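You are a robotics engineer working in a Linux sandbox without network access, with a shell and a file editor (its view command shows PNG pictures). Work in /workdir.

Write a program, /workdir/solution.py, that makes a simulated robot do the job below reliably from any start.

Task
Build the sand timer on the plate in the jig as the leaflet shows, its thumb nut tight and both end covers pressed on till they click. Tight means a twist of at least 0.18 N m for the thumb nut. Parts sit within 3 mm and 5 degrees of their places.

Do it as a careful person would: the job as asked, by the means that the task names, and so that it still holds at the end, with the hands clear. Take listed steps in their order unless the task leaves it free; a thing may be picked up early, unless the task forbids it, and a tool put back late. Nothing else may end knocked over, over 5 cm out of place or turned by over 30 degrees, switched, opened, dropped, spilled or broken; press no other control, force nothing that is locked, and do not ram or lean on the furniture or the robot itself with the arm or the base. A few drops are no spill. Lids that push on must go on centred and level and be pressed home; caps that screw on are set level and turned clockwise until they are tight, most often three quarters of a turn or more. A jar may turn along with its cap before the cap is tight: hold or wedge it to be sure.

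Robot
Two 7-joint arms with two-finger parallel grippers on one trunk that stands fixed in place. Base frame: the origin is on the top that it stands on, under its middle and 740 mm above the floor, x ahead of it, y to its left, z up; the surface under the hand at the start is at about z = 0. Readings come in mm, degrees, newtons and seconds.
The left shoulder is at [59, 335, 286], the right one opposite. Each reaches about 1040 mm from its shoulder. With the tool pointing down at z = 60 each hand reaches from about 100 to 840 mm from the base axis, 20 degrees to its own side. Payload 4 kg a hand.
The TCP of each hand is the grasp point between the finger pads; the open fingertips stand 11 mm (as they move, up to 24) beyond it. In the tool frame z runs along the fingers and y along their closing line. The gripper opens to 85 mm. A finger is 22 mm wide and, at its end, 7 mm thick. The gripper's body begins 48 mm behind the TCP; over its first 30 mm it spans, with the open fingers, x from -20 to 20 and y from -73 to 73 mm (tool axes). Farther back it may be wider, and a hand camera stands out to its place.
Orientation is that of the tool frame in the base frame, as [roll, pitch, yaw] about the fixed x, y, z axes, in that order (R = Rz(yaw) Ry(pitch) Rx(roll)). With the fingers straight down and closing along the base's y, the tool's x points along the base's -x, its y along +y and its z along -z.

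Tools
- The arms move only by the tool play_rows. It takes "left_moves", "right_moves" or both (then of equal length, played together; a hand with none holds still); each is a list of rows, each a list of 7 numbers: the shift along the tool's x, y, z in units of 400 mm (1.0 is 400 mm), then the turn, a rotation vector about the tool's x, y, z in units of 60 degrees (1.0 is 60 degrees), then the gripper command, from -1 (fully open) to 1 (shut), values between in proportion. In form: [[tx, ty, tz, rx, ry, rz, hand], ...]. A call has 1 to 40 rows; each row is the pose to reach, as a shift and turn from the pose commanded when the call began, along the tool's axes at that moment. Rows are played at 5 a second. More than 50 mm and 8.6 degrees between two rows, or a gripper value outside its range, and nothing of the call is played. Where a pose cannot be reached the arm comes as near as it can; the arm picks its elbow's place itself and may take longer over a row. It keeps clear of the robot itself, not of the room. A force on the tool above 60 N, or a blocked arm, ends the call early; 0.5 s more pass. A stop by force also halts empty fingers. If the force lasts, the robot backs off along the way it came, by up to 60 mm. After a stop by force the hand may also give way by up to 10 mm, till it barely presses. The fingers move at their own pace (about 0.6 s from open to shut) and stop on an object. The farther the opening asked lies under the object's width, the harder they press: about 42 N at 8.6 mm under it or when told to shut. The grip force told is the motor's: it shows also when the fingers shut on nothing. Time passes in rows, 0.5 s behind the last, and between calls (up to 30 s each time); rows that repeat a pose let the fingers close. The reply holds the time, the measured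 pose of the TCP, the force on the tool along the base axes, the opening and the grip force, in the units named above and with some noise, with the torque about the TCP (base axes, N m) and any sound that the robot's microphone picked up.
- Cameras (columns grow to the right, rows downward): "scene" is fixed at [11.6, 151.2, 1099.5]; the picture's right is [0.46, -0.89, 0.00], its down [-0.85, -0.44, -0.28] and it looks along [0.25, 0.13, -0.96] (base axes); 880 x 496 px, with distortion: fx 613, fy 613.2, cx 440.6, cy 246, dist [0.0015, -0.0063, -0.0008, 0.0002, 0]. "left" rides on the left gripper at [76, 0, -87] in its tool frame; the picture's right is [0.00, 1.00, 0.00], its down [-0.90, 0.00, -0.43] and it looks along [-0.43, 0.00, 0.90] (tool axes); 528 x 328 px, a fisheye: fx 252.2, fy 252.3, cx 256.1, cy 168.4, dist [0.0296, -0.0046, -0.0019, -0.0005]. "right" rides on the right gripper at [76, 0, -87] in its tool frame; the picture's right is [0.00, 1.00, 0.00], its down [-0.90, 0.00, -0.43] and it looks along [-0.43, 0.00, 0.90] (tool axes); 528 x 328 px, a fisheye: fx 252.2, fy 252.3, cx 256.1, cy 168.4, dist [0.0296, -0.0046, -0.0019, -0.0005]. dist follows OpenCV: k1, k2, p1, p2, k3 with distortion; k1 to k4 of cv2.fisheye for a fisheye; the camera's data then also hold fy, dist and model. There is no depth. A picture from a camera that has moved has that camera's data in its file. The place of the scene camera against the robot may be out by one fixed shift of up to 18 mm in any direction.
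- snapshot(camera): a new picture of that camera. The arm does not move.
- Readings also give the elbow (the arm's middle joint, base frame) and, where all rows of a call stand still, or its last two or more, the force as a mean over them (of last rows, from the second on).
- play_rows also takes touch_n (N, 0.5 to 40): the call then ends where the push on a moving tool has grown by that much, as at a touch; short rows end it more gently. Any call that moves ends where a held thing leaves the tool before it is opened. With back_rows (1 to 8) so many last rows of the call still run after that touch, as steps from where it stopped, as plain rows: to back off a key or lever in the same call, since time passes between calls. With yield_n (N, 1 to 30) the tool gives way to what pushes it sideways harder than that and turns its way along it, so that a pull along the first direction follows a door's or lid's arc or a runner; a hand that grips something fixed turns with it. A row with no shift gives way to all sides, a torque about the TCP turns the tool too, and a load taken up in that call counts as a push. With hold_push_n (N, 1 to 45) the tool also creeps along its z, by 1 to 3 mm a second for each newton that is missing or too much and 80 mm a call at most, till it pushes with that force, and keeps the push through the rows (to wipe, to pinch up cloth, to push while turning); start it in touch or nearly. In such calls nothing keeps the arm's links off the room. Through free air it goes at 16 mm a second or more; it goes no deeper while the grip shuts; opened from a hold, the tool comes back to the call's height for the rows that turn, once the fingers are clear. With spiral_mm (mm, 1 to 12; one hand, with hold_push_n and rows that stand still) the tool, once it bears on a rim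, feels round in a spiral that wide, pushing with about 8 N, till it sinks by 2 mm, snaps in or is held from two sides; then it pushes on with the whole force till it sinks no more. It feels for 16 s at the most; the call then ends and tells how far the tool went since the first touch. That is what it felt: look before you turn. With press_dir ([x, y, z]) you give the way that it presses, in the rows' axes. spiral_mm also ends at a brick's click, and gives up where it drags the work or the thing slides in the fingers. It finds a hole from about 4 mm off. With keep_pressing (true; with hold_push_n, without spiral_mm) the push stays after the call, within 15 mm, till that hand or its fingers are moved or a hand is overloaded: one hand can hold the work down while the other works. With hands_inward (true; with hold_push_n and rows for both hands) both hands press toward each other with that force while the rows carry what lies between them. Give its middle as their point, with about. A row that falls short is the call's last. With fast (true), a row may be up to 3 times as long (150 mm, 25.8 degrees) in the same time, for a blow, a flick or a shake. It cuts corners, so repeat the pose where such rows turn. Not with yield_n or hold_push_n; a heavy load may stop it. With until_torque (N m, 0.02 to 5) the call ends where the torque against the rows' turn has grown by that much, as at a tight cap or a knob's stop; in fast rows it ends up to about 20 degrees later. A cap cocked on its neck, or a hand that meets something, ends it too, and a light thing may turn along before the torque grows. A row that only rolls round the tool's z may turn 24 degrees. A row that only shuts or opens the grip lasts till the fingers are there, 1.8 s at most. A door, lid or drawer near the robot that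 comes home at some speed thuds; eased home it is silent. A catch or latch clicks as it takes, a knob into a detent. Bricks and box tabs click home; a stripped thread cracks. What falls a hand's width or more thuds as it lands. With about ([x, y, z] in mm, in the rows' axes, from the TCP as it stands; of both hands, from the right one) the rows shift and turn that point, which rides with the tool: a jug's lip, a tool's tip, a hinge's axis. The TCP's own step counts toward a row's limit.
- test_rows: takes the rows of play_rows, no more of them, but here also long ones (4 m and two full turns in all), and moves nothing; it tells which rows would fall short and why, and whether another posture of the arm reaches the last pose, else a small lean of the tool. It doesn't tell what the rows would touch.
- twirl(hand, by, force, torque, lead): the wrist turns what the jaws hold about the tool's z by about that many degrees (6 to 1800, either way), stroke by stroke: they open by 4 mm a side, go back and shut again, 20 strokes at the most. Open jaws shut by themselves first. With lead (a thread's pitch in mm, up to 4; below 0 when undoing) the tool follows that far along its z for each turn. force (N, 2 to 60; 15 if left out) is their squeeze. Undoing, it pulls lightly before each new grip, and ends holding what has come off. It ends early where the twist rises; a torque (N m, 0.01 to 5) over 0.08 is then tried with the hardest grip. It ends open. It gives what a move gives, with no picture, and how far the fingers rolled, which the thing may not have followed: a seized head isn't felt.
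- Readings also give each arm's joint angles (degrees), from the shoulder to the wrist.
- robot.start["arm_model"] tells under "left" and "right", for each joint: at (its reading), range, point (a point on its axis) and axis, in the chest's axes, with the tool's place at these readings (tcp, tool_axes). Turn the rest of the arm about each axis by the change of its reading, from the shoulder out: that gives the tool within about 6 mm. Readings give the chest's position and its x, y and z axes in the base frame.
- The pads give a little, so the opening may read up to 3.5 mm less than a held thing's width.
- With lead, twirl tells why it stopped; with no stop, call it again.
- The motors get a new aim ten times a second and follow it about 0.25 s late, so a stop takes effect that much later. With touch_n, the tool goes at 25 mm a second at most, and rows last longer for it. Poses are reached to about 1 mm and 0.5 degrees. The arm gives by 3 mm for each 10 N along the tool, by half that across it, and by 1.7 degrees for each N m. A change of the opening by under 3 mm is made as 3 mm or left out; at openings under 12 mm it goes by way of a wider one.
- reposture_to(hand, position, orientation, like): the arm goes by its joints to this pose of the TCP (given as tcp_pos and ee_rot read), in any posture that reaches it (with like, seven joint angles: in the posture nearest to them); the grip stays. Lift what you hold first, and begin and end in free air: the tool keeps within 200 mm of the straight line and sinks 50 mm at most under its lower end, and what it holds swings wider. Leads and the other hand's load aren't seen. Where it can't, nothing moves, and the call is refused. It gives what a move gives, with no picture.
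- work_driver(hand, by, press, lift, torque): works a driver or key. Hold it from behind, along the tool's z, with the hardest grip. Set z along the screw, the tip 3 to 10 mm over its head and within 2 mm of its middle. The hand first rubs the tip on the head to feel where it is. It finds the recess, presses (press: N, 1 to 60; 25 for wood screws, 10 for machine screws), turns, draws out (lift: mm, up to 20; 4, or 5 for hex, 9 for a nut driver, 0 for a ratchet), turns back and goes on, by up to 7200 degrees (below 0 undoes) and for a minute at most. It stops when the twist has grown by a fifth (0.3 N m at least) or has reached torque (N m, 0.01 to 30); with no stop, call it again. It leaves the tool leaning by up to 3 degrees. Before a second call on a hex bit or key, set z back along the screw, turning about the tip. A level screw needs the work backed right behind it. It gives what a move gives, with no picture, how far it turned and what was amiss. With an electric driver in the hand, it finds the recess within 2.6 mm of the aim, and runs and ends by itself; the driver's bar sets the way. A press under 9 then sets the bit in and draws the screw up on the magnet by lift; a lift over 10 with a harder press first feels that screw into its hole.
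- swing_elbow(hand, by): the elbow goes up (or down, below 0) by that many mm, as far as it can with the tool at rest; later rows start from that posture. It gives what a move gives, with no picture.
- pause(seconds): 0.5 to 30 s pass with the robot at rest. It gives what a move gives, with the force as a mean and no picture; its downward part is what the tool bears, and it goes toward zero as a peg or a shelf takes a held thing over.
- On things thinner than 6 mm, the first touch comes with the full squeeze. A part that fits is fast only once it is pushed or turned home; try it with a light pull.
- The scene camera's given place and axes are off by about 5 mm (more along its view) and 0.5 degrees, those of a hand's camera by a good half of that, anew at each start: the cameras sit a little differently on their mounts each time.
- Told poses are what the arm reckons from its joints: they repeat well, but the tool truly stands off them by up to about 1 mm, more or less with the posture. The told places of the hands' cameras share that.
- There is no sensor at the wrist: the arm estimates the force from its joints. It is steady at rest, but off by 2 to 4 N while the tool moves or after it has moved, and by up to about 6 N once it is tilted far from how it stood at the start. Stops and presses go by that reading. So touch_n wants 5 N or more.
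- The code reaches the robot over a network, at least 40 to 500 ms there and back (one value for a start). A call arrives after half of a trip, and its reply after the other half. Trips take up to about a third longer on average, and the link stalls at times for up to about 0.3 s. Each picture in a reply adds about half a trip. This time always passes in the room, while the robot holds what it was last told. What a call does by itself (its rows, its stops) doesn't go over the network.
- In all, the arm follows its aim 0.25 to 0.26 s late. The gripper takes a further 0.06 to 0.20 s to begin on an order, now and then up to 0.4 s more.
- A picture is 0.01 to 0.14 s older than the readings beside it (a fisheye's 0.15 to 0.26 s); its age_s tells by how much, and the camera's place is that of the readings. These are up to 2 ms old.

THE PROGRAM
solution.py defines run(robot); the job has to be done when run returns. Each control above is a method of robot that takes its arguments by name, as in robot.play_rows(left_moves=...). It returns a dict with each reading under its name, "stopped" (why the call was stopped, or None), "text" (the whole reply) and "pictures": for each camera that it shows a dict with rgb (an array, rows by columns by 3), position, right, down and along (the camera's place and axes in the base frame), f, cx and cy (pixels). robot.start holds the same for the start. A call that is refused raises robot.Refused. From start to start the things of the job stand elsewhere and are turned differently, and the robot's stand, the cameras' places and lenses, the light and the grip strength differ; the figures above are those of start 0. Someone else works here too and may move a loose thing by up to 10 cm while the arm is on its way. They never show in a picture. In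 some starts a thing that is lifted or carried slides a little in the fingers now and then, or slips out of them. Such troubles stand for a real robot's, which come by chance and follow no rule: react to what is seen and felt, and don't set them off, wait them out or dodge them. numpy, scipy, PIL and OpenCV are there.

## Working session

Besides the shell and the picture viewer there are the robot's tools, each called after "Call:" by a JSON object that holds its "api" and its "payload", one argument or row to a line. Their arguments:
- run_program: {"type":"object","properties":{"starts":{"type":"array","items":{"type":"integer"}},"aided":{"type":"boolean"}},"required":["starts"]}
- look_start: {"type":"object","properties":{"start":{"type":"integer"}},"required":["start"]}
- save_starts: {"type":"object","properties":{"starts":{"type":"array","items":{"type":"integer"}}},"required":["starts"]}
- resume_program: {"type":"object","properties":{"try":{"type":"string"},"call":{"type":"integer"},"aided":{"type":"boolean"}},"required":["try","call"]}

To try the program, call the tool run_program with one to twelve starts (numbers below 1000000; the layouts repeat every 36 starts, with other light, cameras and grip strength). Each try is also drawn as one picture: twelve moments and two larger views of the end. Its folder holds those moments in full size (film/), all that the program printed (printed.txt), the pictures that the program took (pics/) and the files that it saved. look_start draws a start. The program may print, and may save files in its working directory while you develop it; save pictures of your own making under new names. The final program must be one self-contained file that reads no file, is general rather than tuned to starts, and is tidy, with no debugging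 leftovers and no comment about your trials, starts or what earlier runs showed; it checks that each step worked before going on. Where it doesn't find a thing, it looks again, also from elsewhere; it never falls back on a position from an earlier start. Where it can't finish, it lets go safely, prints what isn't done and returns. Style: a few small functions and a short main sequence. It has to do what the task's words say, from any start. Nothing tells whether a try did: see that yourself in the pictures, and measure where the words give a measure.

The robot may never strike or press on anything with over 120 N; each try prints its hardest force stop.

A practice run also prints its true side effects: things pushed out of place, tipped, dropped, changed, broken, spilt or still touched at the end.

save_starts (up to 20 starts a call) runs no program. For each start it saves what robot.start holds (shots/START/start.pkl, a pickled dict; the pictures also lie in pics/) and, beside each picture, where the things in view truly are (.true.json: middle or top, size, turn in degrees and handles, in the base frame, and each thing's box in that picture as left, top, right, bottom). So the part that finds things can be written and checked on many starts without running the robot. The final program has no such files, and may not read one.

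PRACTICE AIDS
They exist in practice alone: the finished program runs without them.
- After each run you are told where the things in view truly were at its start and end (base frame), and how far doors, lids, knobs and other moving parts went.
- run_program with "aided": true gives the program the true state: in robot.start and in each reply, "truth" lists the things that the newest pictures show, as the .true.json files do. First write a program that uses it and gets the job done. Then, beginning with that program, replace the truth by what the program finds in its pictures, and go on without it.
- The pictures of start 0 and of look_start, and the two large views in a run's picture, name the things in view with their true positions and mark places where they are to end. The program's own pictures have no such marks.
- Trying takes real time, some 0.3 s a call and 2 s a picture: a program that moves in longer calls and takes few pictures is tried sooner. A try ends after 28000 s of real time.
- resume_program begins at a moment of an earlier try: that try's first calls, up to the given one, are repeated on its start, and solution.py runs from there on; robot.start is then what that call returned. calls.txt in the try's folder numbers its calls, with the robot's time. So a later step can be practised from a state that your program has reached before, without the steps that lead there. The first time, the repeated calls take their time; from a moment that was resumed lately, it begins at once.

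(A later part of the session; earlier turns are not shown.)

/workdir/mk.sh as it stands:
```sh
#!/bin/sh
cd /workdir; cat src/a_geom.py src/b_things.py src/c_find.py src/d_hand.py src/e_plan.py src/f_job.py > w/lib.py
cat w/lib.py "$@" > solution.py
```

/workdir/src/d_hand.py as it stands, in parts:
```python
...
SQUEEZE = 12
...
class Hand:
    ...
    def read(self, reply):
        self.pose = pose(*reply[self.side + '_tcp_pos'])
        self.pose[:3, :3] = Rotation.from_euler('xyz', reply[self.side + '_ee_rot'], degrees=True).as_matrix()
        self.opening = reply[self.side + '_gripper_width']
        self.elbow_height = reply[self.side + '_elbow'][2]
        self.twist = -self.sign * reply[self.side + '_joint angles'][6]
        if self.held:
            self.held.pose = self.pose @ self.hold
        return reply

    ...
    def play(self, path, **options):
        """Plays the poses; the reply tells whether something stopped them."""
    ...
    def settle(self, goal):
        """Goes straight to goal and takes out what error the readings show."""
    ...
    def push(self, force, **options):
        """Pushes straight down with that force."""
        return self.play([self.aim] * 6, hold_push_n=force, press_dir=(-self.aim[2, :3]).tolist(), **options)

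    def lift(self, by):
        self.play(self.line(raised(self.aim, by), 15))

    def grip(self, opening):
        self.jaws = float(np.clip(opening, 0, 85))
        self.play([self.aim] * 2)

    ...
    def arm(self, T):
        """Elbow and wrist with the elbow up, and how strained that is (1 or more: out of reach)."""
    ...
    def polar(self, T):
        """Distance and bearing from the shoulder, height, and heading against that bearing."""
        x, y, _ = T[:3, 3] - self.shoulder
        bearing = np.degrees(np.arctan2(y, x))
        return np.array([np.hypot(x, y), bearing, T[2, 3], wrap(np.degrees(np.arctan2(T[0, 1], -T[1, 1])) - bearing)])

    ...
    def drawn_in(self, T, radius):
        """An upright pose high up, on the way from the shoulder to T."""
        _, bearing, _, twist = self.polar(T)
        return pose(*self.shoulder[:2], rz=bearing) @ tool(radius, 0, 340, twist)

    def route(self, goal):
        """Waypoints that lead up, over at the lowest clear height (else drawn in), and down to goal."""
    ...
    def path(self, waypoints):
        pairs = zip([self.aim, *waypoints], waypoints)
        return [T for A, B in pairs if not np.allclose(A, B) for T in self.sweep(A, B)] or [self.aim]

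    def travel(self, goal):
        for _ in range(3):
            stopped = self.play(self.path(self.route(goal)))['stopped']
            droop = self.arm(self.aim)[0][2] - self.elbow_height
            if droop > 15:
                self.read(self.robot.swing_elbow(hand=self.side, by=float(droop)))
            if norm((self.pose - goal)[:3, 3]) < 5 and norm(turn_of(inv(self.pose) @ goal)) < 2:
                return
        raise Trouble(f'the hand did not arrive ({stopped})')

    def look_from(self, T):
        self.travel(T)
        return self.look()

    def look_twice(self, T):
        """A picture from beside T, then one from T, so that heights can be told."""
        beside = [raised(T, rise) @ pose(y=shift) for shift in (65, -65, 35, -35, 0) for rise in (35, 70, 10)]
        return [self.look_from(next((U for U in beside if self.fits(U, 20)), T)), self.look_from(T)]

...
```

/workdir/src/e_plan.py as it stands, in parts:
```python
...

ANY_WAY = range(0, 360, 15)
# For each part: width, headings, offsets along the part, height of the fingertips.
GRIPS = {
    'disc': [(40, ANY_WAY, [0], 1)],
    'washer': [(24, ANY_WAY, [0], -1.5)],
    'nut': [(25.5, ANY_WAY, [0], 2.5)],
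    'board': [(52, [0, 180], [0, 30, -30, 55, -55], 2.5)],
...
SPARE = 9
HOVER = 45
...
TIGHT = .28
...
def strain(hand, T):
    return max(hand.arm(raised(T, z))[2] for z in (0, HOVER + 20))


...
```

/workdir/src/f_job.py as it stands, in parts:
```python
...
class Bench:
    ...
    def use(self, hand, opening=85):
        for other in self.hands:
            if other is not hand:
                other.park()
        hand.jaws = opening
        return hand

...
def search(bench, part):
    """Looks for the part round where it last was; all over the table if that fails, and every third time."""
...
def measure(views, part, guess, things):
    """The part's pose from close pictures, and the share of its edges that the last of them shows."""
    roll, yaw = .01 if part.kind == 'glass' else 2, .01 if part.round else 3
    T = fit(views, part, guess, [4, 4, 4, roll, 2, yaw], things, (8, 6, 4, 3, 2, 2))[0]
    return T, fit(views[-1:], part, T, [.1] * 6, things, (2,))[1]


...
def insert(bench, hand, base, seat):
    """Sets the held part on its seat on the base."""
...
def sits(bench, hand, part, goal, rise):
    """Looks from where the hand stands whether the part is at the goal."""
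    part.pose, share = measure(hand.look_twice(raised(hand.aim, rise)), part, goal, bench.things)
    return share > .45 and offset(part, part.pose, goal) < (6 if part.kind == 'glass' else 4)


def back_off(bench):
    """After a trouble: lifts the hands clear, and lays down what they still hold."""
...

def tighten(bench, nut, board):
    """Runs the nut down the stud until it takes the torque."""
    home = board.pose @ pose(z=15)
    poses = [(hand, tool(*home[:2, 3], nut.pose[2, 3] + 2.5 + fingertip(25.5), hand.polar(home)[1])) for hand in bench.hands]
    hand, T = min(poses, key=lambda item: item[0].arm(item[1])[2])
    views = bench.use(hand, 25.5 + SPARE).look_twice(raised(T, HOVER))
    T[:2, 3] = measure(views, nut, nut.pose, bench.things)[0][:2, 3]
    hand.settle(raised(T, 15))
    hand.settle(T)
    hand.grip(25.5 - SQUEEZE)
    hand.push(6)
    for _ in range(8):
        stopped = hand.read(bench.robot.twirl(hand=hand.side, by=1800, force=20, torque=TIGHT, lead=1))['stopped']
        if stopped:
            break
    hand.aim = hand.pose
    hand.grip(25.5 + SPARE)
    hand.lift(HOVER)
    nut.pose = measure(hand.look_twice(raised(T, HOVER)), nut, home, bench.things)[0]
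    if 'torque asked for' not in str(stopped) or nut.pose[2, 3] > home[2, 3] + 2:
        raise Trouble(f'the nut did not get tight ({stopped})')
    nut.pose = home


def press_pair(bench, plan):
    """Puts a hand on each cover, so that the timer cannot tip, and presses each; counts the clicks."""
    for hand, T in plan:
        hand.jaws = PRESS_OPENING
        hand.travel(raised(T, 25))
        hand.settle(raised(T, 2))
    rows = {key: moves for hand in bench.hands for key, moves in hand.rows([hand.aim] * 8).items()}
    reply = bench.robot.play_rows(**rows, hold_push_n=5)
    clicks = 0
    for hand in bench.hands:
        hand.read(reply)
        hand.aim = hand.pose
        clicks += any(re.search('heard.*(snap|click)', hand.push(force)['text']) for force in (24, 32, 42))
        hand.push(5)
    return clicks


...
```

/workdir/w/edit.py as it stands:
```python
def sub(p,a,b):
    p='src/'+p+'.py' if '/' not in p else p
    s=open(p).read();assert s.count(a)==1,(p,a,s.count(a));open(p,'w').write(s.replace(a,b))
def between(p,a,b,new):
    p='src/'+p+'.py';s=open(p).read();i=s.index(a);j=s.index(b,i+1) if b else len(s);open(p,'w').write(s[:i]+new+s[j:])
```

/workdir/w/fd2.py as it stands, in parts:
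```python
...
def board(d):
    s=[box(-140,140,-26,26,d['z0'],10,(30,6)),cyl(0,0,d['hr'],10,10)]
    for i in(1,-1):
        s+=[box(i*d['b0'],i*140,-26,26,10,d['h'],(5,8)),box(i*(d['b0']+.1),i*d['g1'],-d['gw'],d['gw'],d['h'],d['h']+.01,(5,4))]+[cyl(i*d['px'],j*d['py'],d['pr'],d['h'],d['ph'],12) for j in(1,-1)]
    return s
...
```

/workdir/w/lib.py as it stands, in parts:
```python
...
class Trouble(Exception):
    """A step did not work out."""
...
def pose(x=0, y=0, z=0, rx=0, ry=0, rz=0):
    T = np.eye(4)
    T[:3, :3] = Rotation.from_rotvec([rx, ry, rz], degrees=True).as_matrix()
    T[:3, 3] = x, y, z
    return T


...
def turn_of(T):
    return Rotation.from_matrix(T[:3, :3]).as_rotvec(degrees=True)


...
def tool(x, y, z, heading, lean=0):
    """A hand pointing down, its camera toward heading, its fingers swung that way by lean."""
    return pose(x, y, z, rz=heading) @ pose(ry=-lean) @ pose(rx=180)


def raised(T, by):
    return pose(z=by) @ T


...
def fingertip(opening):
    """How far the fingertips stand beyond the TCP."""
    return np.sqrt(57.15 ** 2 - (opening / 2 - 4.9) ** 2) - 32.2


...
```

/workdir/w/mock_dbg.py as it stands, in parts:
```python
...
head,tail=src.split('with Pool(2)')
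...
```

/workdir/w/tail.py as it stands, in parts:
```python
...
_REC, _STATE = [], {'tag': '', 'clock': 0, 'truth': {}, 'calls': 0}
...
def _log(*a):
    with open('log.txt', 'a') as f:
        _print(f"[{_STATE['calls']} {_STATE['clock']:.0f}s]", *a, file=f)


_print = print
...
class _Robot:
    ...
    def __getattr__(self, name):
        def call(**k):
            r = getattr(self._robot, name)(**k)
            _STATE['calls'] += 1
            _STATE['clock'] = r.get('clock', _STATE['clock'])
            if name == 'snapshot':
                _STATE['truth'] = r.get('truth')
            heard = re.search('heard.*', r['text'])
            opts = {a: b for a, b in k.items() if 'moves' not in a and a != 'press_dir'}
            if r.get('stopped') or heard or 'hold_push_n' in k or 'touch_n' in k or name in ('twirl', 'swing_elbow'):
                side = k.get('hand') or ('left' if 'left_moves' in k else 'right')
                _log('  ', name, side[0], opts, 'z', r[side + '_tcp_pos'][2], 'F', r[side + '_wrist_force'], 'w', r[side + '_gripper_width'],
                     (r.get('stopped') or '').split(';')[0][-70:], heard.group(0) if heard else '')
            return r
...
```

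```bash
cd /workdir && cat src/b_things.py src/c_find.py
```

```text
def outline_of(solids):
    return np.vstack([solid.edges for solid in solids])


def depth_in(solids, points):
    """For each point, how far it is outside the nearest solid (below 0: inside)."""
    return np.min([(points @ s.planes[:, :3].T + s.planes[:, 3]).max(-1) for s in solids], 0)


def hidden(solids, points, eye):
    """Which points the solids hide from the eye."""
    result = np.zeros(len(points), bool)
    for solid in solids:
        normals, offsets = solid.planes[:, :3], solid.planes[:, 3]
        rate = (eye - points) @ normals.T + 1e-9
        cut = -(points @ normals.T + offsets + .05) / rate
        result |= np.where(rate < 0, cut, 0).max(1) < np.where(rate > 0, cut, 1).min(1)
    return result


class Thing:
    """Something on the bench, and where it was last seen (None: not known)."""

    def __init__(self, kind):
        self.kind, self.solids = kind, SHAPES[kind]
        self.edges = outline_of(self.solids)
        self.pose, self.searches = None, 0
        self.fixed = kind in ('robot', 'leaflet', 'jig', 'plate', 'racks')
        self.round = kind in ('disc', 'washer', 'nut')

    def outline(self, eye):
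        """Points and directions of the edges that an eye at this place in the thing's frame may see."""
        return glass_outline(eye) if self.kind == 'glass' else self.edges[~hidden(self.solids, self.edges[:, :3], eye)]

    def gap(self, points):
        """How near the points come to this thing."""
        local = apply(inv(self.pose), points)
        low, high = self.edges[:, :3].min(0) - 80, self.edges[:, :3].max(0) + 80
        near = local[((local > low) & (local < high)).all(1)]
        return depth_in(self.solids, near).min() if len(near) else 80.


# ---------------------------------------------------------------- pictures

def hues(image):
    return -np.diff(np.log(np.maximum(image, 0) + 4), axis=-1)


class View:
    """A picture from a hand's camera, with the hand's state when it was taken."""

    def __init__(self, picture, hand):
        self.picture, self.hand, self.tool, self.opening = picture, hand, hand.pose, hand.opening
        self.image = cv2.GaussianBlur(picture['rgb'].astype(np.float32), (0, 0), .6)
        self.held = {hand.held: hand.held.pose} if hand.held else {}

    @property
    def camera(self):
        return self.tool @ self.hand.mount

    def project(self, points, camera=None):
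        p = self.picture
        local = apply(inv(self.camera if camera is None else camera), points)
        angle = np.arctan2(norm(local[..., :2], axis=-1), local[..., 2])[..., None]
        angle = angle * np.polyval([*p['dist'][::-1], 1], np.minimum(angle, 1.3) ** 2)
        return unit(local[..., :2]) * angle * [p['f'], p['fy']] + [p['cx'], p['cy']]

    def shows(self, points):
        """Which points are in the picture and not behind the fingers."""
        pixels, to_tool = self.project(points), inv(self.tool)
        inside = ((pixels > 5) & (pixels < np.array(self.image.shape[1::-1]) - 6)).all(-1)
        inside &= norm(pixels - [self.picture['cx'], self.picture['cy']], axis=-1) < .98 * self.picture['f']
        inside[inside] = ~hidden(gripper(self.opening), apply(to_tool, points[inside]),
                                 apply(to_tool, self.camera[:3, 3]))
        return inside

    def edges_near(self, pixels, normals, span, by_redness):
        """How far along each normal the best edge lies, and its strength. Redness is blind to glints."""
        steps = np.arange(-span - 1, span + 1.1, .5)
        grid = (pixels[:, None] + steps[:, None] * normals[:, None]).astype(np.float32)
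        profile = cv2.remap(self.image, grid[..., 0], grid[..., 1], cv2.INTER_CUBIC)
        if by_redness:
            redness = 800 * hues(profile)[..., 0]
            slope = np.maximum(0, redness[:, 2:] - redness[:, :-2])
        else:
            slope = norm(profile[:, 2:] - profile[:, :-2], axis=2)
        before, here, after, steps = slope[:, :-2], slope[:, 1:-1], slope[:, 2:], steps[2:-2]
        peaks = here * (here >= np.maximum(before, after))
        best = np.arange(len(pixels)), (peaks * np.exp(-1.4 * (steps / span) ** 2)).argmax(1)
        bend = np.minimum(before - 2 * here + after, -1e-3)
        return steps[best[1]] + np.clip(.25 * (before - after) / bend, -.3, .3)[best], peaks[best]


def visible_edges(view, thing, T, others):
    eye = view.camera[:3, 3]
    edges = thing.outline(apply(inv(T), eye))
    points = apply(T, edges[:, :3])
    keep = view.shows(points)
    for other in others:
        if other is not thing and other.pose is not None and other.kind not in ('glass', 'robot'):
            to_other = inv(view.held.get(other, other.pose))
            keep[keep] = ~hidden(other.solids, apply(to_other, points[keep]), apply(to_other, eye))
    return edges[keep]


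def fit(views, thing, guess, slack, others=(), spans=(6, 4, 3, 2, 2)):
    """Lays the thing's edges on those of the pictures, beginning at guess.

    slack is how far the pose may stray (shifts, then turns, in the thing's frame); six more
    figures free the camera on its mount as well. Returns the pose, the share of the edges
    that were found, and the camera's correction.
    """
    seen = [(view, visible_edges(view, thing, guess, others)) for view in views]
    seen = [(view, edges) for view, edges in seen if len(edges) > 8]
    slack, x = np.array(slack, float), np.zeros(len(slack))
    if not seen:
        return guess, 0., np.eye(4)

    def pixels(x, along=0.):
        return [view.project(apply(guess @ pose(*x[:6]), edges[:, :3] + along * edges[:, 3:]),
                             view.camera @ pose(*x[6:])) for view, edges in seen]
    for span in spans:
        now = pixels(x)
        normals = [unit(b - a)[:, ::-1] * [1, -1] for a, b in zip(now, pixels(x, .1))]
        offset, strength = np.hstack([view.edges_near(p, n, span, thing.kind == 'glass')
                                      for (view, _), p, n in zip(seen, now, normals)])
        now, normals = np.vstack(now), np.vstack(normals)
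        J = np.transpose([((np.vstack(pixels(x + .01 * e)) - now) * normals).sum(1) / .01 for e in np.eye(len(x))])
        step = 0 * x
        for width in (1, .5, .3, .2, .2):
            weight = np.minimum(strength / 20, 1) ** 2 / (1 + ((offset - J @ step) / (width * span)) ** 2) ** 2
            step = np.linalg.solve(J.T @ (weight[:, None] * J) + np.diag(slack ** -2),
                                   J.T @ (weight * offset) - x / slack ** 2)
        x = x + step
    found = np.minimum(strength / 6, 1) * (abs(offset - J @ step) < .8)
    return guess @ pose(*x[:6]), found.mean(), pose(*x[6:])




# ---------------------------------------------------------------- finding things

# Hue against the table's (log red/green, log green/blue), and how far it may stray.
HUES = {'green': (-.16, -.03, .05), 'brown': (.145, -.01, .045), 'brass': (.09, .45, .16), 'pink': (.27, -.15, .07),
        'paper': (-.05, -.08, .03), 'pale': (-.01, -.01, .05), 'clear': (-.09, -.08, .05)}
# What each thing shows from above (colour, patch, weight), and after what turn it looks the same.
LOOKS = {
    'jig': ([('green', SHAPES['jig'] + SHAPES['racks'], 1)], 360),
    'leaflet': ([('paper', SHAPES['leaflet'], 1)], 180),
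    'disc': ([('brown', SHAPES['disc'], 1)], 1),
    'washer': ([('brass', SHAPES['washer'], 1)], 1),
    'nut': ([('brass', SHAPES['nut'], 1)], 1),
    'cover': ([('brown', SHAPES['cover'], 1)], 180),
    'board': ([('pale', SHAPES['board'], 1)], 180),
    'glass': ([('pink', [block(88, 0, 74, 14, 0, 9)], .7), ('clear', [block(-40, 0, 172, 15, 0, 9)], .5)], 360),
}
LEAST_SCORE = {'disc': 1.1, 'washer': .55, 'nut': .7, 'cover': 1.1, 'board': 1.1, 'glass': .8}


def table_hue(views):
    """The hue of the bare table in front of the robot."""
    points = np.array(list(itertools.product(range(120, 560, 15), range(-250, 250, 15), [0])), float)
    pixels = [view.project(points[view.shows(points)]).astype(int) for view in views]
    colours = np.vstack([view.image[p[:, 1], p[:, 0]] for view, p in zip(views, pixels)])
    return np.median(hues(colours[colours.max(1) < max(240, np.percentile(colours.max(1), 25))]), 0)


def likeness(view, colour):
    """For each pixel, how much it is of that colour (up to 1)."""
    hue = (hues(view.image) - view.hand.table_hue) * (view.image.max(-1, keepdims=True) < 248)
    *middle, spread = HUES[colour]
    like = np.exp(-.5 * (norm(np.minimum(hue, .45) - middle, axis=-1) / spread) ** 2)
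    if colour in ('pale', 'brown'):
        wood, blur = np.exp(-.5 * (norm(hue, axis=-1) / .03) ** 2), 12000 / view.camera[2, 3]
        light = np.log(view.image + 4).mean(-1)
        light -= cv2.GaussianBlur(wood * light, (0, 0), blur) / (cv2.GaussianBlur(wood, (0, 0), blur) + 1e-9)
        like *= np.clip(light / .12, -.5, 1) if colour == 'pale' else np.clip(-.3 - light / .3, 0, 1)
    return np.float32(like)


def usable(view, screens):
    """The pixels that show neither the fingers nor one of the screening things."""
    rows, columns = np.indices(view.image.shape[:2])
    mask = np.float32(np.hypot(columns - view.picture['cx'], rows - view.picture['cy']) < view.picture['f'])
    for T, solids in [(view.tool, gripper(view.opening))] + [(t.pose, t.solids) for t in screens]:
        for solid in solids:
            hull = cv2.convexHull(np.int32(view.project(apply(T, solid.edges[:, :3]))))
            cv2.fillConvexPoly(mask, hull, 0)
    return cv2.erode(mask, np.ones((7, 7)))


def level_grid(line):
    return np.dstack(np.meshgrid(line, line, [0.], indexing='ij'))


def from_above(views, colours, grid, screens):
    """The views' likeness to each colour, laid on a level grid of points."""
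    total, weights = np.zeros((len(colours), *grid.shape[:2])), 1e-12
    for view in views:
        pixels, rays = np.float32(view.project(grid)), view.camera[:3, 3] - grid
        layers = [cv2.remap(layer, pixels, None, cv2.INTER_LINEAR)
                  for layer in [usable(view, screens)] + [likeness(view, colour) for colour in colours]]
        weight = layers[0] * unit(rays)[..., 2] ** 6 * 1e5 / (rays ** 2).sum(-1)
        total, weights = total + weight * layers[1:], weights + weight
    return np.float32(total / weights)


def stencil(solids, yaw, step, reach):
    """Weights that add up what lies on the patch and take off what lies round it."""
    points = apply(pose(z=2, rz=-yaw), level_grid(np.arange(-reach, reach + 1) * step))
    depth = depth_in([s for s in solids if s.edges[:, 2].min() < 2], points)
    on, around = np.clip(.5 - depth / step, 0, 1), (depth > step) & (depth < 7 * step)
    return np.float32(on / on.sum() - around / around.sum())


def spots(views, kind, middle, span, height=14, screens=()):
    """Level poses near middle at which the colours look like a thing of that kind, with scores."""
    patches, period = LOOKS[kind]
    radius = norm(outline_of([s for _, solids, _ in patches for s in solids])[:, :2], axis=1).max()
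    step = np.clip(radius / 45, 2, 5)
    line = np.arange(-span - radius, span + radius, step)
    grid = level_grid(line) + [*middle[:2], height]
    maps = from_above(views, [colour for colour, _, _ in patches], grid, screens)
    yaws = np.arange(0, period, min(12, 170 * step / radius))
    scores = np.array([sum(weight * cv2.filter2D(layer, -1, stencil(solids, yaw, step, int(radius / step) + 7))
                           for layer, (_, solids, weight) in zip(maps, patches)) for yaw in yaws])
    best = scores.max(0) * (abs(grid[..., :2] - middle[:2]).max(-1) < span)
    while best.max() > .12:
        at = np.unravel_index(best.argmax(), best.shape)
        yield pose(*grid[at][:2], rz=yaws[scores[:, at[0], at[1]].argmax()]), best[at]
        best[norm(grid - grid[at], axis=-1) < max(radius * .8, 20)] = 0


def ground(things, points):
    """The height of the fixed things at these points of the table."""
    heights = np.arange(90.)
    columns = points[:, None] * [1, 1, 0] + np.outer(heights, [0, 0, 1])
    inside = [depth_in(t.solids, apply(inv(t.pose), columns)) < .01 for t in things if t.fixed]
    return (np.any(inside, 0) * heights).max(1)


def resting(part, T, things):
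    """How the part would lie at T's place, on the table or on the fixed things."""
    T = pose(*T[:2, 3], rz=yaw_of(T))
    if part.kind not in ('glass', 'board'):
        return raised(T, ground(things, apply(T, [(3 * i, 3 * j, 0) for i, j in FOUR])).max())
    xs = np.linspace(1, 125, 25)
    ahead, behind = [np.max([ground(things, apply(T, np.outer(xs, [way, 0, 0]) + [0, y, 0])) for y in (-4, 4)], 0)
                     for way in BOTH]
    slopes = (ahead[:, None] - behind) / (xs[:, None] + xs)
    levels = behind + slopes * xs
    return raised(T, levels.max() + 9 * (part.kind == 'glass')) @ pose(ry=-np.degrees(slopes.flat[levels.argmax()]))


def candidates(kind, views, things, middle, span, height):
    """Poses within span of middle at which the views show such a part, each with a score."""
    part, screens = Thing(kind), [t for t in things if t.kind == 'leaflet']
    for T, score in itertools.islice(spots(views, kind, middle, span, height, screens), 5):
        for shift in (0, -9, 9, -18, 18) if kind == 'board' else (0,):
            guess = resting(part, T @ pose(shift), things)
            fitted, share, _ = fit(views, part, guess, [6, 6, .5, .1, .1, 4], things, (6, 4, 3, 2))
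            if share + score > LEAST_SCORE[kind]:
                yield share + score, fitted


def locate(parts, views, things, middle, span, heights=(14,)):
    """Finds the parts in the views, surest first; those that are not seen get no pose."""
    for part in parts:
        part.pose = None
    found = [(score, kind, T) for kind in {part.kind for part in parts} for height in heights
             for score, T in candidates(kind, views, things, middle, span, height)]
    for _, kind, T in sorted(found, key=lambda item: -item[0]):
        lost = [part for part in parts if part.kind == kind and part.pose is None]
        taken = [t for t in things if t.kind in LOOKS and t.pose is not None
                 and LOOKS[t.kind][0][0][0] == LOOKS[kind][0][0][0] and norm((t.pose - T)[:2, 3]) < 15]
        if lost and not taken:
            lost[0].pose = T
```

```bash
cd /workdir && for s in 12 13 14 16 17 18 19 20 21 22 23; do echo == $s; grep -n -B3 "twirl" runs/018_start$s/log.txt | grep -E "twirl|hold_push" | sed -e "s/{'hand[^}]*}//" | cut -c1-200; done; ls runs/018_start14; sed -n 230,240p runs/018_start14/calls.txt | cut -c1-300
```

```text
== 12
64-[202 355s]    play_rows r {'hold_push_n': 6} z 79.9 F [-0.2, -0.6, 6.7] w 25.8  
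65:[203 419s]    twirl r  z 78.5 F [0.9, 1.6, 1.7] w 38.8  
66:[204 491s]    twirl r  z 77.7 F [0.8, 0.8, 0.4] w 38.8  
67:[205 540s]    twirl r  z 77.3 F [0.7, 0.2, 1.4] w 39.1 the twist at the wrist rose to the torque asked for 
== 13
74-[231 397s]    play_rows r {'hold_push_n': 6} z 79.5 F [0.9, -0.8, 6.2] w 26.0  
75:[232 460s]    twirl r  z 77.4 F [1.1, -1.6, 0.5] w 38.9  
76:[233 532s]    twirl r  z 75.1 F [0.8, -1.1, -0.7] w 39.1  
77:[234 572s]    twirl r  z 74.6 F [1.9, -0.5, -0.5] w 38.4 the twist at the wrist rose to the torque asked for 
== 14
73-[233 340s]    play_rows l {'hold_push_n': 6} z 80.0 F [-0.6, 2.1, 5.0] w 25.2  
74:[234 402s]    twirl l  z 78.9 F [-0.3, 1.5, -0.3] w 38.5  
75:[235 462s]    twirl l  z 80.1 F [0.5, 1.8, 0.2] w 38.5  
76:[236 492s]    twirl l  z 82.6 F [-1.2, 0.7, 0.6] w 0.0 the grip shut on nothing 
== 16
68-[205 368s]    play_rows r {'hold_push_n': 6} z 79.7 F [0.0, -0.8, 7.2] w 25.5  
69:[206 431s]    twirl r  z 78.2 F [0.6, 0.1, 1.3] w 38.4  
70:[207 502s]    twirl r  z 77.4 F [0.9, 0.5, 0.5] w 38.4  
71:[208 542s]    twirl r  z 76.5 F [1.2, 0.1, 1.6] w 38.1 the twist at the wrist rose to the torque asked for 
== 17
66-[207 303s]    play_rows r {'hold_push_n': 6} z 79.9 F [-0.9, -3.9, 6.6] w 25.9  
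67:[208 364s]    twirl r  z 78.4 F [0.4, -1.3, -0.7] w 38.9  
68:[209 436s]    twirl r  z 76.5 F [0.3, -0.2, -0.3] w 38.9  
69:[210 485s]    twirl r  z 75.4 F [0.1, -0.7, -1.9] w 39.7 the twist at the wrist rose to the torque asked for 
== 18
77-[238 414s]    play_rows l {'hold_push_n': 6} z 80.5 F [-5.2, 2.4, 5.9] w 25.6  
78:[239 476s]    twirl l  z 79.1 F [-3.1, 1.9, 1.1] w 38.4  
79:[240 548s]    twirl l  z 79.3 F [-0.4, 1.2, -0.7] w 38.4  
80:[241 597s]    twirl l  z 79.1 F [-2.9, 1.9, 1.0] w 38.4 the twist at the wrist rose to the torque asked for 
== 19
66-[203 380s]    play_rows r {'hold_push_n': 6} z 80.1 F [-0.1, 2.1, 5.2] w 25.5  
67:[204 443s]    twirl r  z 77.7 F [1.5, 0.4, 0.9] w 38.4  
68:[205 515s]    twirl r  z 77.9 F [0.8, -1.7, 0.5] w 38.4  
69:[206 554s]    twirl r  z 77.0 F [0.9, -0.2, 0.7] w 38.4 the twist at the wrist rose to the torque asked for 
== 20
66-[197 308s]    play_rows r {'hold_push_n': 6} z 79.8 F [-2.1, -0.3, 7.2] w 25.2  
67:[198 371s]    twirl r  z 79.0 F [-1.2, 0.6, -0.5] w 38.4  
68:[199 443s]    twirl r  z 77.7 F [0.5, 0.3, 0.1] w 38.4  
69:[200 482s]    twirl r  z 77.2 F [-0.9, 0.5, 0.2] w 38.4 the twist at the wrist rose to the torque asked for 
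== 21
84-[250 418s]    play_rows l {'hold_push_n': 6} z 79.7 F [-1.5, -0.8, 6.0] w 26.0  
85:[251 480s]    twirl l  z 78.5 F [-0.5, -1.0, 0.7] w 38.9  
86:[252 552s]    twirl l  z 80.2 F [1.1, -2.0, 1.2] w 38.4  
87:[253 568s]    twirl l  z 82.9 F [0.0, -1.5, 0.3] w 0.0 the grip shut on nothing 
== 22
66-[203 356s]    play_rows r {'hold_push_n': 6} z 79.3 F [-1.1, -2.0, 6.1] w 25.1  
67:[204 419s]    twirl r  z 78.3 F [-1.2, -1.2, -0.1] w 38.4  
68:[205 490s]    twirl r  z 77.8 F [-1.3, -0.7, 0.4] w 38.4  
69:[206 530s]    twirl r  z 78.1 F [-1.6, -2.3, -0.3] w 38.4 the twist at the wrist rose to the torque asked for 
== 23
66-[205 361s]    play_rows r {'hold_push_n': 6} z 79.6 F [-0.1, -1.6, 5.3] w 25.6  
67:[206 425s]    twirl r  z 78.2 F [-1.6, -1.4, -0.5] w 38.4  
68:[207 498s]    twirl r  z 77.7 F [-0.3, -0.5, 1.9] w 38.4  
69:[208 538s]    twirl r  z 77.3 F [0.9, -0.4, -1.2] w 38.4 the twist at the wrist rose to the torque asked for 
calls.txt
film
film.png
log.txt
pics
printed.txt
rec.pkl
solution.py
230 335.2 s play_rows
231 336.0 s play_rows
232 337.6 s play_rows
233 339.5 s play_rows
234 402.3 s twirl
235 462.1 s twirl
236 492.2 s twirl
237 493.4 s play_rows
238 494.8 s play_rows
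239 496.1 s play_rows
240 497.1 s pause
```

```bash
cd /workdir && cat > /tmp/e.py <<'EOF'
import sys
sys.path.insert(0,'w')
from edit import *
sub('src/d_hand.py', """        self.twist = -self.sign * reply[self.side + '_joint angles'][6]
""", """        self.swivel, *_, self.twist = -self.sign * np.array(reply[self.side + '_joint angles'])
""")
between('src/d_hand.py', "    def travel(self, goal):", "    def look_from", '''    def unwind(self):
        """Brings an arm whose shoulder has wound round back to its usual posture, high up in free air."""
        T = self.drawn_in(self.aim, 380)
        self.play(self.path(self.route(T)))
        _, bearing, _, twist = self.polar(T)
        with contextlib.suppress(self.robot.Refused):
            self.read(self.robot.reposture_to(
                hand=self.side, position=T[:3, 3].tolist(),
                orientation=Rotation.from_matrix(T[:3, :3]).as_euler('xyz', degrees=True).tolist(),
                like=[-self.sign * float(bearing), 10, 0, 90, 0, 80, -self.sign * float(twist)]))
            self.aim = self.pose

    def travel(self, goal):
        for _ in range(3):
            if abs(self.swivel - self.polar(self.aim)[1]) > 120:
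                self.unwind()
            stopped = self.play(self.path(self.route(goal)))['stopped']
            droop = self.arm(self.aim)[0][2] - self.elbow_height
            if droop > 15:
                self.read(self.robot.swing_elbow(hand=self.side, by=float(droop)))
            if norm((self.pose - goal)[:3, 3]) < 5 and norm(turn_of(inv(self.pose) @ goal)) < 2:
                return
        raise Trouble(f'the hand did not arrive ({stopped})')

''')
between('src/f_job.py', "def tighten(bench, nut, board):", "def press_pair", '''def run_down(bench, hand, T):
    """Takes the nut anew from T and twirls it; tells whether it took the torque."""
    hand.settle(T)
    hand.grip(NUT_WIDTH - SQUEEZE)
    if abs(hand.opening - NUT_WIDTH) > 3.5:
        hand.grip(NUT_WIDTH + SPARE)
        raise Trouble('the fingers did not close on the nut')
    hand.push(6)
    reply = hand.read(bench.robot.twirl(hand=hand.side, by=1800, force=20, torque=TIGHT, lead=1))
    hand.aim = hand.pose
    hand.grip(NUT_WIDTH + SPARE)
    return 'torque asked for' in str(reply['stopped'])


def tighten(bench, nut, board):
    """Runs the nut down the stud until it takes the torque, and looks whether it has come home."""
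    home = board.pose @ pose(z=15)
    height = home[2, 3] + 3.5 + fingertip(NUT_WIDTH)
    hand, T = min([(hand, tool(*home[:2, 3], height, hand.polar(home)[1])) for hand in bench.hands],
                  key=lambda item: strain(*item))
    views = bench.use(hand, NUT_WIDTH + SPARE).look_twice(raised(T, HOVER))
    T[:2, 3] = measure(views, nut, nut.pose, bench.things)[0][:2, 3]
    hand.settle(raised(T, 20))
    tight = any(run_down(bench, hand, T) for _ in range(8))
    hand.lift(HOVER)
    if not (tight and sits(bench, hand, nut, home, 0) and nut.pose[2, 3] < home[2, 3] + 2):
        raise Trouble('the nut did not get tight')
    nut.pose = home


''')
sub('src/e_plan.py', "ANY_WAY = range(0, 360, 15)\n", "ANY_WAY = range(0, 360, 15)\nNUT_WIDTH = 25.5\n")
sub('src/e_plan.py', "'nut': [(25.5,", "'nut': [(NUT_WIDTH,")
sub('w/tail.py', "name in ('twirl', 'swing_elbow'):", "name in ('twirl', 'swing_elbow', 'reposture_to'):")
sub('w/tail.py', """            heard = re.search""", """            if name != 'snapshot':
                with open('joints.txt', 'a') as f:
                    _print(_STATE['calls'], name, r['left_tcp_pos'], r['left_joint angles'], r['right_tcp_pos'], r['right_joint angles'], file=f)
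            heard = re.search""")
sub('w/tail.py', """            r = getattr(self._robot, name)(**k)
""", """            try:
                r = getattr(self._robot, name)(**k)
            except self.Refused as e:
                _log('REFUSED', name, str(e)[:200])
                raise
""")
EOF
python3 /tmp/e.py && cat w/edit.py && ./mk.sh w/tail.py && python3 -c "import solution" && sed -n 1,60p w/mock_dbg.py; grep -n "after tight\|fit tighten" runs/018_start1[23679]/log.txt | cut -c1-200
```

```text
runs/018_start12/log.txt:62:[192 342s]   fit tighten #39 nut [370.2  60.7  52.7] yaw 44.9 tilt 0.4 share 0.79 moved 0.3  ERR [ 0.2  0.7 -0.3] 22.9
runs/018_start12/log.txt:63:[192 342s]   fit tighten #39 nut [370.2  60.7  52.7] yaw 44.9 tilt 0.4 share 0.77 moved 0.0  ERR [ 0.2  0.7 -0.3] 22.9
runs/018_start12/log.txt:68:[213 549s]   fit tighten #41 nut [369.9  60.4  46.6] yaw -90.1 tilt 0.1 share 0.81 moved 0.6  ERR [-0.1  0.4 -0.4] 85.9
runs/018_start12/log.txt:69:[213 549s]   fit tighten #41 nut [369.9  60.4  46.6] yaw -90.1 tilt 0.1 share 0.73 moved 0.0  ERR [-0.1  0.4 -0.4] 85.9
runs/018_start13/log.txt:72:[221 384s]   fit tighten #42 nut [320.6  59.3  52.6] yaw -14.9 tilt 0.1 share 0.84 moved 0.8  ERR [ 0.6 -0.7 -0.4] -45.9
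runs/018_start13/log.txt:73:[221 384s]   fit tighten #42 nut [320.6  59.3  52.6] yaw -14.9 tilt 0.1 share 0.78 moved 0.0  ERR [ 0.6 -0.7 -0.4] -45.9
runs/018_start13/log.txt:78:[242 584s]   fit tighten #44 nut [320.7  60.2  46.9] yaw -89.9 tilt 0.3 share 0.77 moved 1.7  ERR [ 0.7  0.2 -0.1] 79.1
runs/018_start13/log.txt:79:[242 584s]   fit tighten #44 nut [320.7  60.2  46.9] yaw -89.9 tilt 0.3 share 0.68 moved 0.0  ERR [ 0.7  0.2 -0.1] 79.1
runs/018_start16/log.txt:66:[198 359s]   fit tighten #39 nut [270.4 109.4  53. ] yaw 179.8 tilt 0.1 share 0.89 moved 0.7  ERR [ 0.4 -0.6  0. ] -44.2
runs/018_start16/log.txt:67:[198 359s]   fit tighten #39 nut [270.4 109.4  53. ] yaw 179.8 tilt 0.1 share 0.89 moved 0.0  ERR [ 0.4 -0.6  0. ] -44.2
runs/018_start16/log.txt:72:[217 555s]   fit tighten #41 nut [270.2 109.5  46.4] yaw -90.2 tilt 0.2 share 0.82 moved 1.0  ERR [ 0.2 -0.5 -0.6] 60.8
runs/018_start16/log.txt:73:[217 555s]   fit tighten #41 nut [270.2 109.5  46.4] yaw -90.2 tilt 0.2 share 0.73 moved 0.0  ERR [ 0.2 -0.5 -0.6] 60.8
runs/018_start17/log.txt:64:[197 293s]   fit tighten #39 nut [320.  210.2  53.4] yaw 29.9 tilt 0.4 share 0.89 moved 0.8  ERR [0.  0.2 0.4] -67.1
runs/018_start17/log.txt:65:[197 293s]   fit tighten #39 nut [320.  210.2  53.4] yaw 29.9 tilt 0.4 share 0.86 moved 0.0  ERR [0.  0.2 0.4] -67.1
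runs/018_start17/log.txt:70:[218 492s]   fit tighten #41 nut [320.  209.8  47.1] yaw -90.1 tilt 0.8 share 0.79 moved 0.7  ERR [ 0.  -0.2  0.1] 10.9
runs/018_start17/log.txt:71:[218 492s]   fit tighten #41 nut [320.  209.8  47.1] yaw -90.1 tilt 0.8 share 0.77 moved 0.0  ERR [ 0.  -0.2  0.1] 10.9
runs/018_start19/log.txt:64:[193 366s]   fit tighten #39 nut [321.   59.9  53.4] yaw 15.1 tilt 0.4 share 0.84 moved 1.1  ERR [ 1.  -0.1  0.4] 88.1
runs/018_start19/log.txt:65:[193 366s]   fit tighten #39 nut [321.   59.9  53.4] yaw 15.1 tilt 0.4 share 0.84 moved 0.0  ERR [ 1.  -0.1  0.4] 88.1
runs/018_start19/log.txt:70:[214 567s]   fit tighten #41 nut [320.2  60.3  46.6] yaw 90.1 tilt 0.2 share 0.75 moved 1.0  ERR [ 0.2  0.3 -0.4] 4.1
runs/018_start19/log.txt:71:[214 567s]   fit tighten #41 nut [320.2  60.3  46.6] yaw 90.1 tilt 0.2 share 0.73 moved 0.0  ERR [ 0.2  0.3 -0.4] 4.1Traceback (most recent call last):
  File "/tmp/e.py", line 7, in <module>
    between('src/d_hand.py', "    def travel(self, goal):", "    def look_from", '''    def unwind(self):
    ~~~~~~~^^^^^^^^^^^^^^^^^^^^^^^^^^^^^^^^^^^^^^^^^^^^^^^^^^^^^^^^^^^^^^^^^^^^^^^^^^^^^^^^^^^^^^^^^^^^^^
            """Brings an arm whose shoulder has wound round back to its usual posture, high up in free air."""
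            ^^^^^^^^^^^^^^^^^^^^^^^^^^^^^^^^^^^^^^^^^^^^^^^^^^^^^^^^^^^^^^^^^^^^^^^^^^^^^^^^^^^^^^^^^^^^^^^^^^
    ...<21 lines>...
    
    
    ''')
    ^^^^
  File "/workdir/w/edit.py", line 5, in between
    p='src/'+p+'.py';s=open(p).read();i=s.index(a);j=s.index(b,i+1) if b else len(s);open(p,'w').write(s[:i]+new+s[j:])
                       ~~~~^^^
FileNotFoundError: [Errno 2] No such file or directory: 'src/src/d_hand.py.py'
```

```bash
cd /workdir && cat w/edit.py; grep -n "swivel" src/d_hand.py
```

```text
def sub(p,a,b):
    p='src/'+p+'.py' if '/' not in p else p
    s=open(p).read();assert s.count(a)==1,(p,a,s.count(a));open(p,'w').write(s.replace(a,b))
def between(p,a,b,new):
    p='src/'+p+'.py';s=open(p).read();i=s.index(a);j=s.index(b,i+1) if b else len(s);open(p,'w').write(s[:i]+new+s[j:])
27:        self.swivel, *_, self.twist = -self.sign * np.array(reply[self.side + '_joint angles'])
```

```bash
cd /workdir && python3 - <<'EOF'
s=open('/tmp/e.py').read()
i=s.index("sub('src/d_hand.py'"); j=s.index("between('src/d_hand.py'")
s=s[:i]+s[j:]
s=s.replace("between('src/d_hand.py'","between('d_hand'").replace("between('src/f_job.py'","between('f_job'")
s+='''
sub('f_job', """            back_off(bench)
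            search(bench, part)
""", """            back_off(bench)
            if not part.fixed:
                search(bench, part)
""")
sub('f_job', "('thumb nut tight', tighten, nut, board)", "('thumb nut tight', attempt, nut, tighten, board)")
'''
exec(s)
EOF
./mk.sh w/tail.py && python3 -c "import solution" && grep -n "class Robot" -A32 w/mock_dbg.py
```

```text
(no output)
```

```bash
cd /workdir && cat mk.sh; cat w/mock_dbg.py | head -30; ls w
```

```text
#!/bin/sh
cd /workdir; cat src/a_geom.py src/b_things.py src/c_find.py src/d_hand.py src/e_plan.py src/f_job.py > w/lib.py
cat w/lib.py "$@" > solution.py
import re,sys
src=open('w/mock.py').read()
head,tail=src.split('with Pool(2)')
exec(head)
route0=Hand.route
class Stop(BaseException): pass
def route(self,goal):
    try: return route0(self,goal)
    except Trouble:
        ends, body = (self.aim, goal), self.body(self.jaws, self.held, self.hold)
        out=[f'{self.side} held={self.held and self.held.kind} from {self.polar(self.aim)} s={self.arm(self.aim)[2]:.2f} tilt {180-tilt_of(self.aim):.0f} to {self.polar(goal)} s={self.arm(goal)[2]:.2f} tilt {180-tilt_of(goal):.0f}',
             'ends '+str({t.kind:round(g) for t,g in self.gaps(ends,body,self.held).items() if g<20})]
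        for heights in [(h,h) for h in (0, 65, 110, 160, 230, 300)]:
            wp = [raised(T, max(0, h - apply(T, body)[:, 2].min())) for T, h in zip(ends, heights)] + [goal]
            over = self.sweep(*wp[:2], .4)
            st=[self.arm(T)[2] for T in over]
            out.append(f'  {heights} strain {max(st):.2f}@{np.argmax(st)}/{len(st)} '+str({t.kind:round(g) for t,g in self.gaps(over,body,self.held).items() if g<13}))
        self.robot.log.append('\n'+'\n'.join(out))
        raise Stop
Hand.route=route
one0=one
def one(n):
    global LOG
    class R2(Robot):
        def __init__(s,n): Robot0.__init__(s,n); LOGS.append(s.log)
    globals()['Robot']=R2
    try: return one0(n)
    except Stop: return f'{n} '+' '.join(LOGS[-1])
    finally: globals()['Robot']=Robot0
Robot0=Robot;LOGS=[]
a.png
aided_main.py
b.png
base0.py
base1.py
cal0.pkl
cam.py
collect.py
collect2.py
data.py
dbg15.py
edit.py
fd2.py
fitdims.py
glassdata.py
gres.py
gtest.py
ins.py
layouts.png
lib.py
list.py
log.sh
mock.py
mock_dbg.py
mont.py
plot.py
replay.py
res1.py
res2.py
sheet.py
sheet0.png
sheet1.png
sheet2.png
show2.py
showrec.py
stats.py
strips.py
t.py
t2.py
t3.py
t4.py
t5.py
t6.py
t7.py
t_plan.py
tail.py
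```

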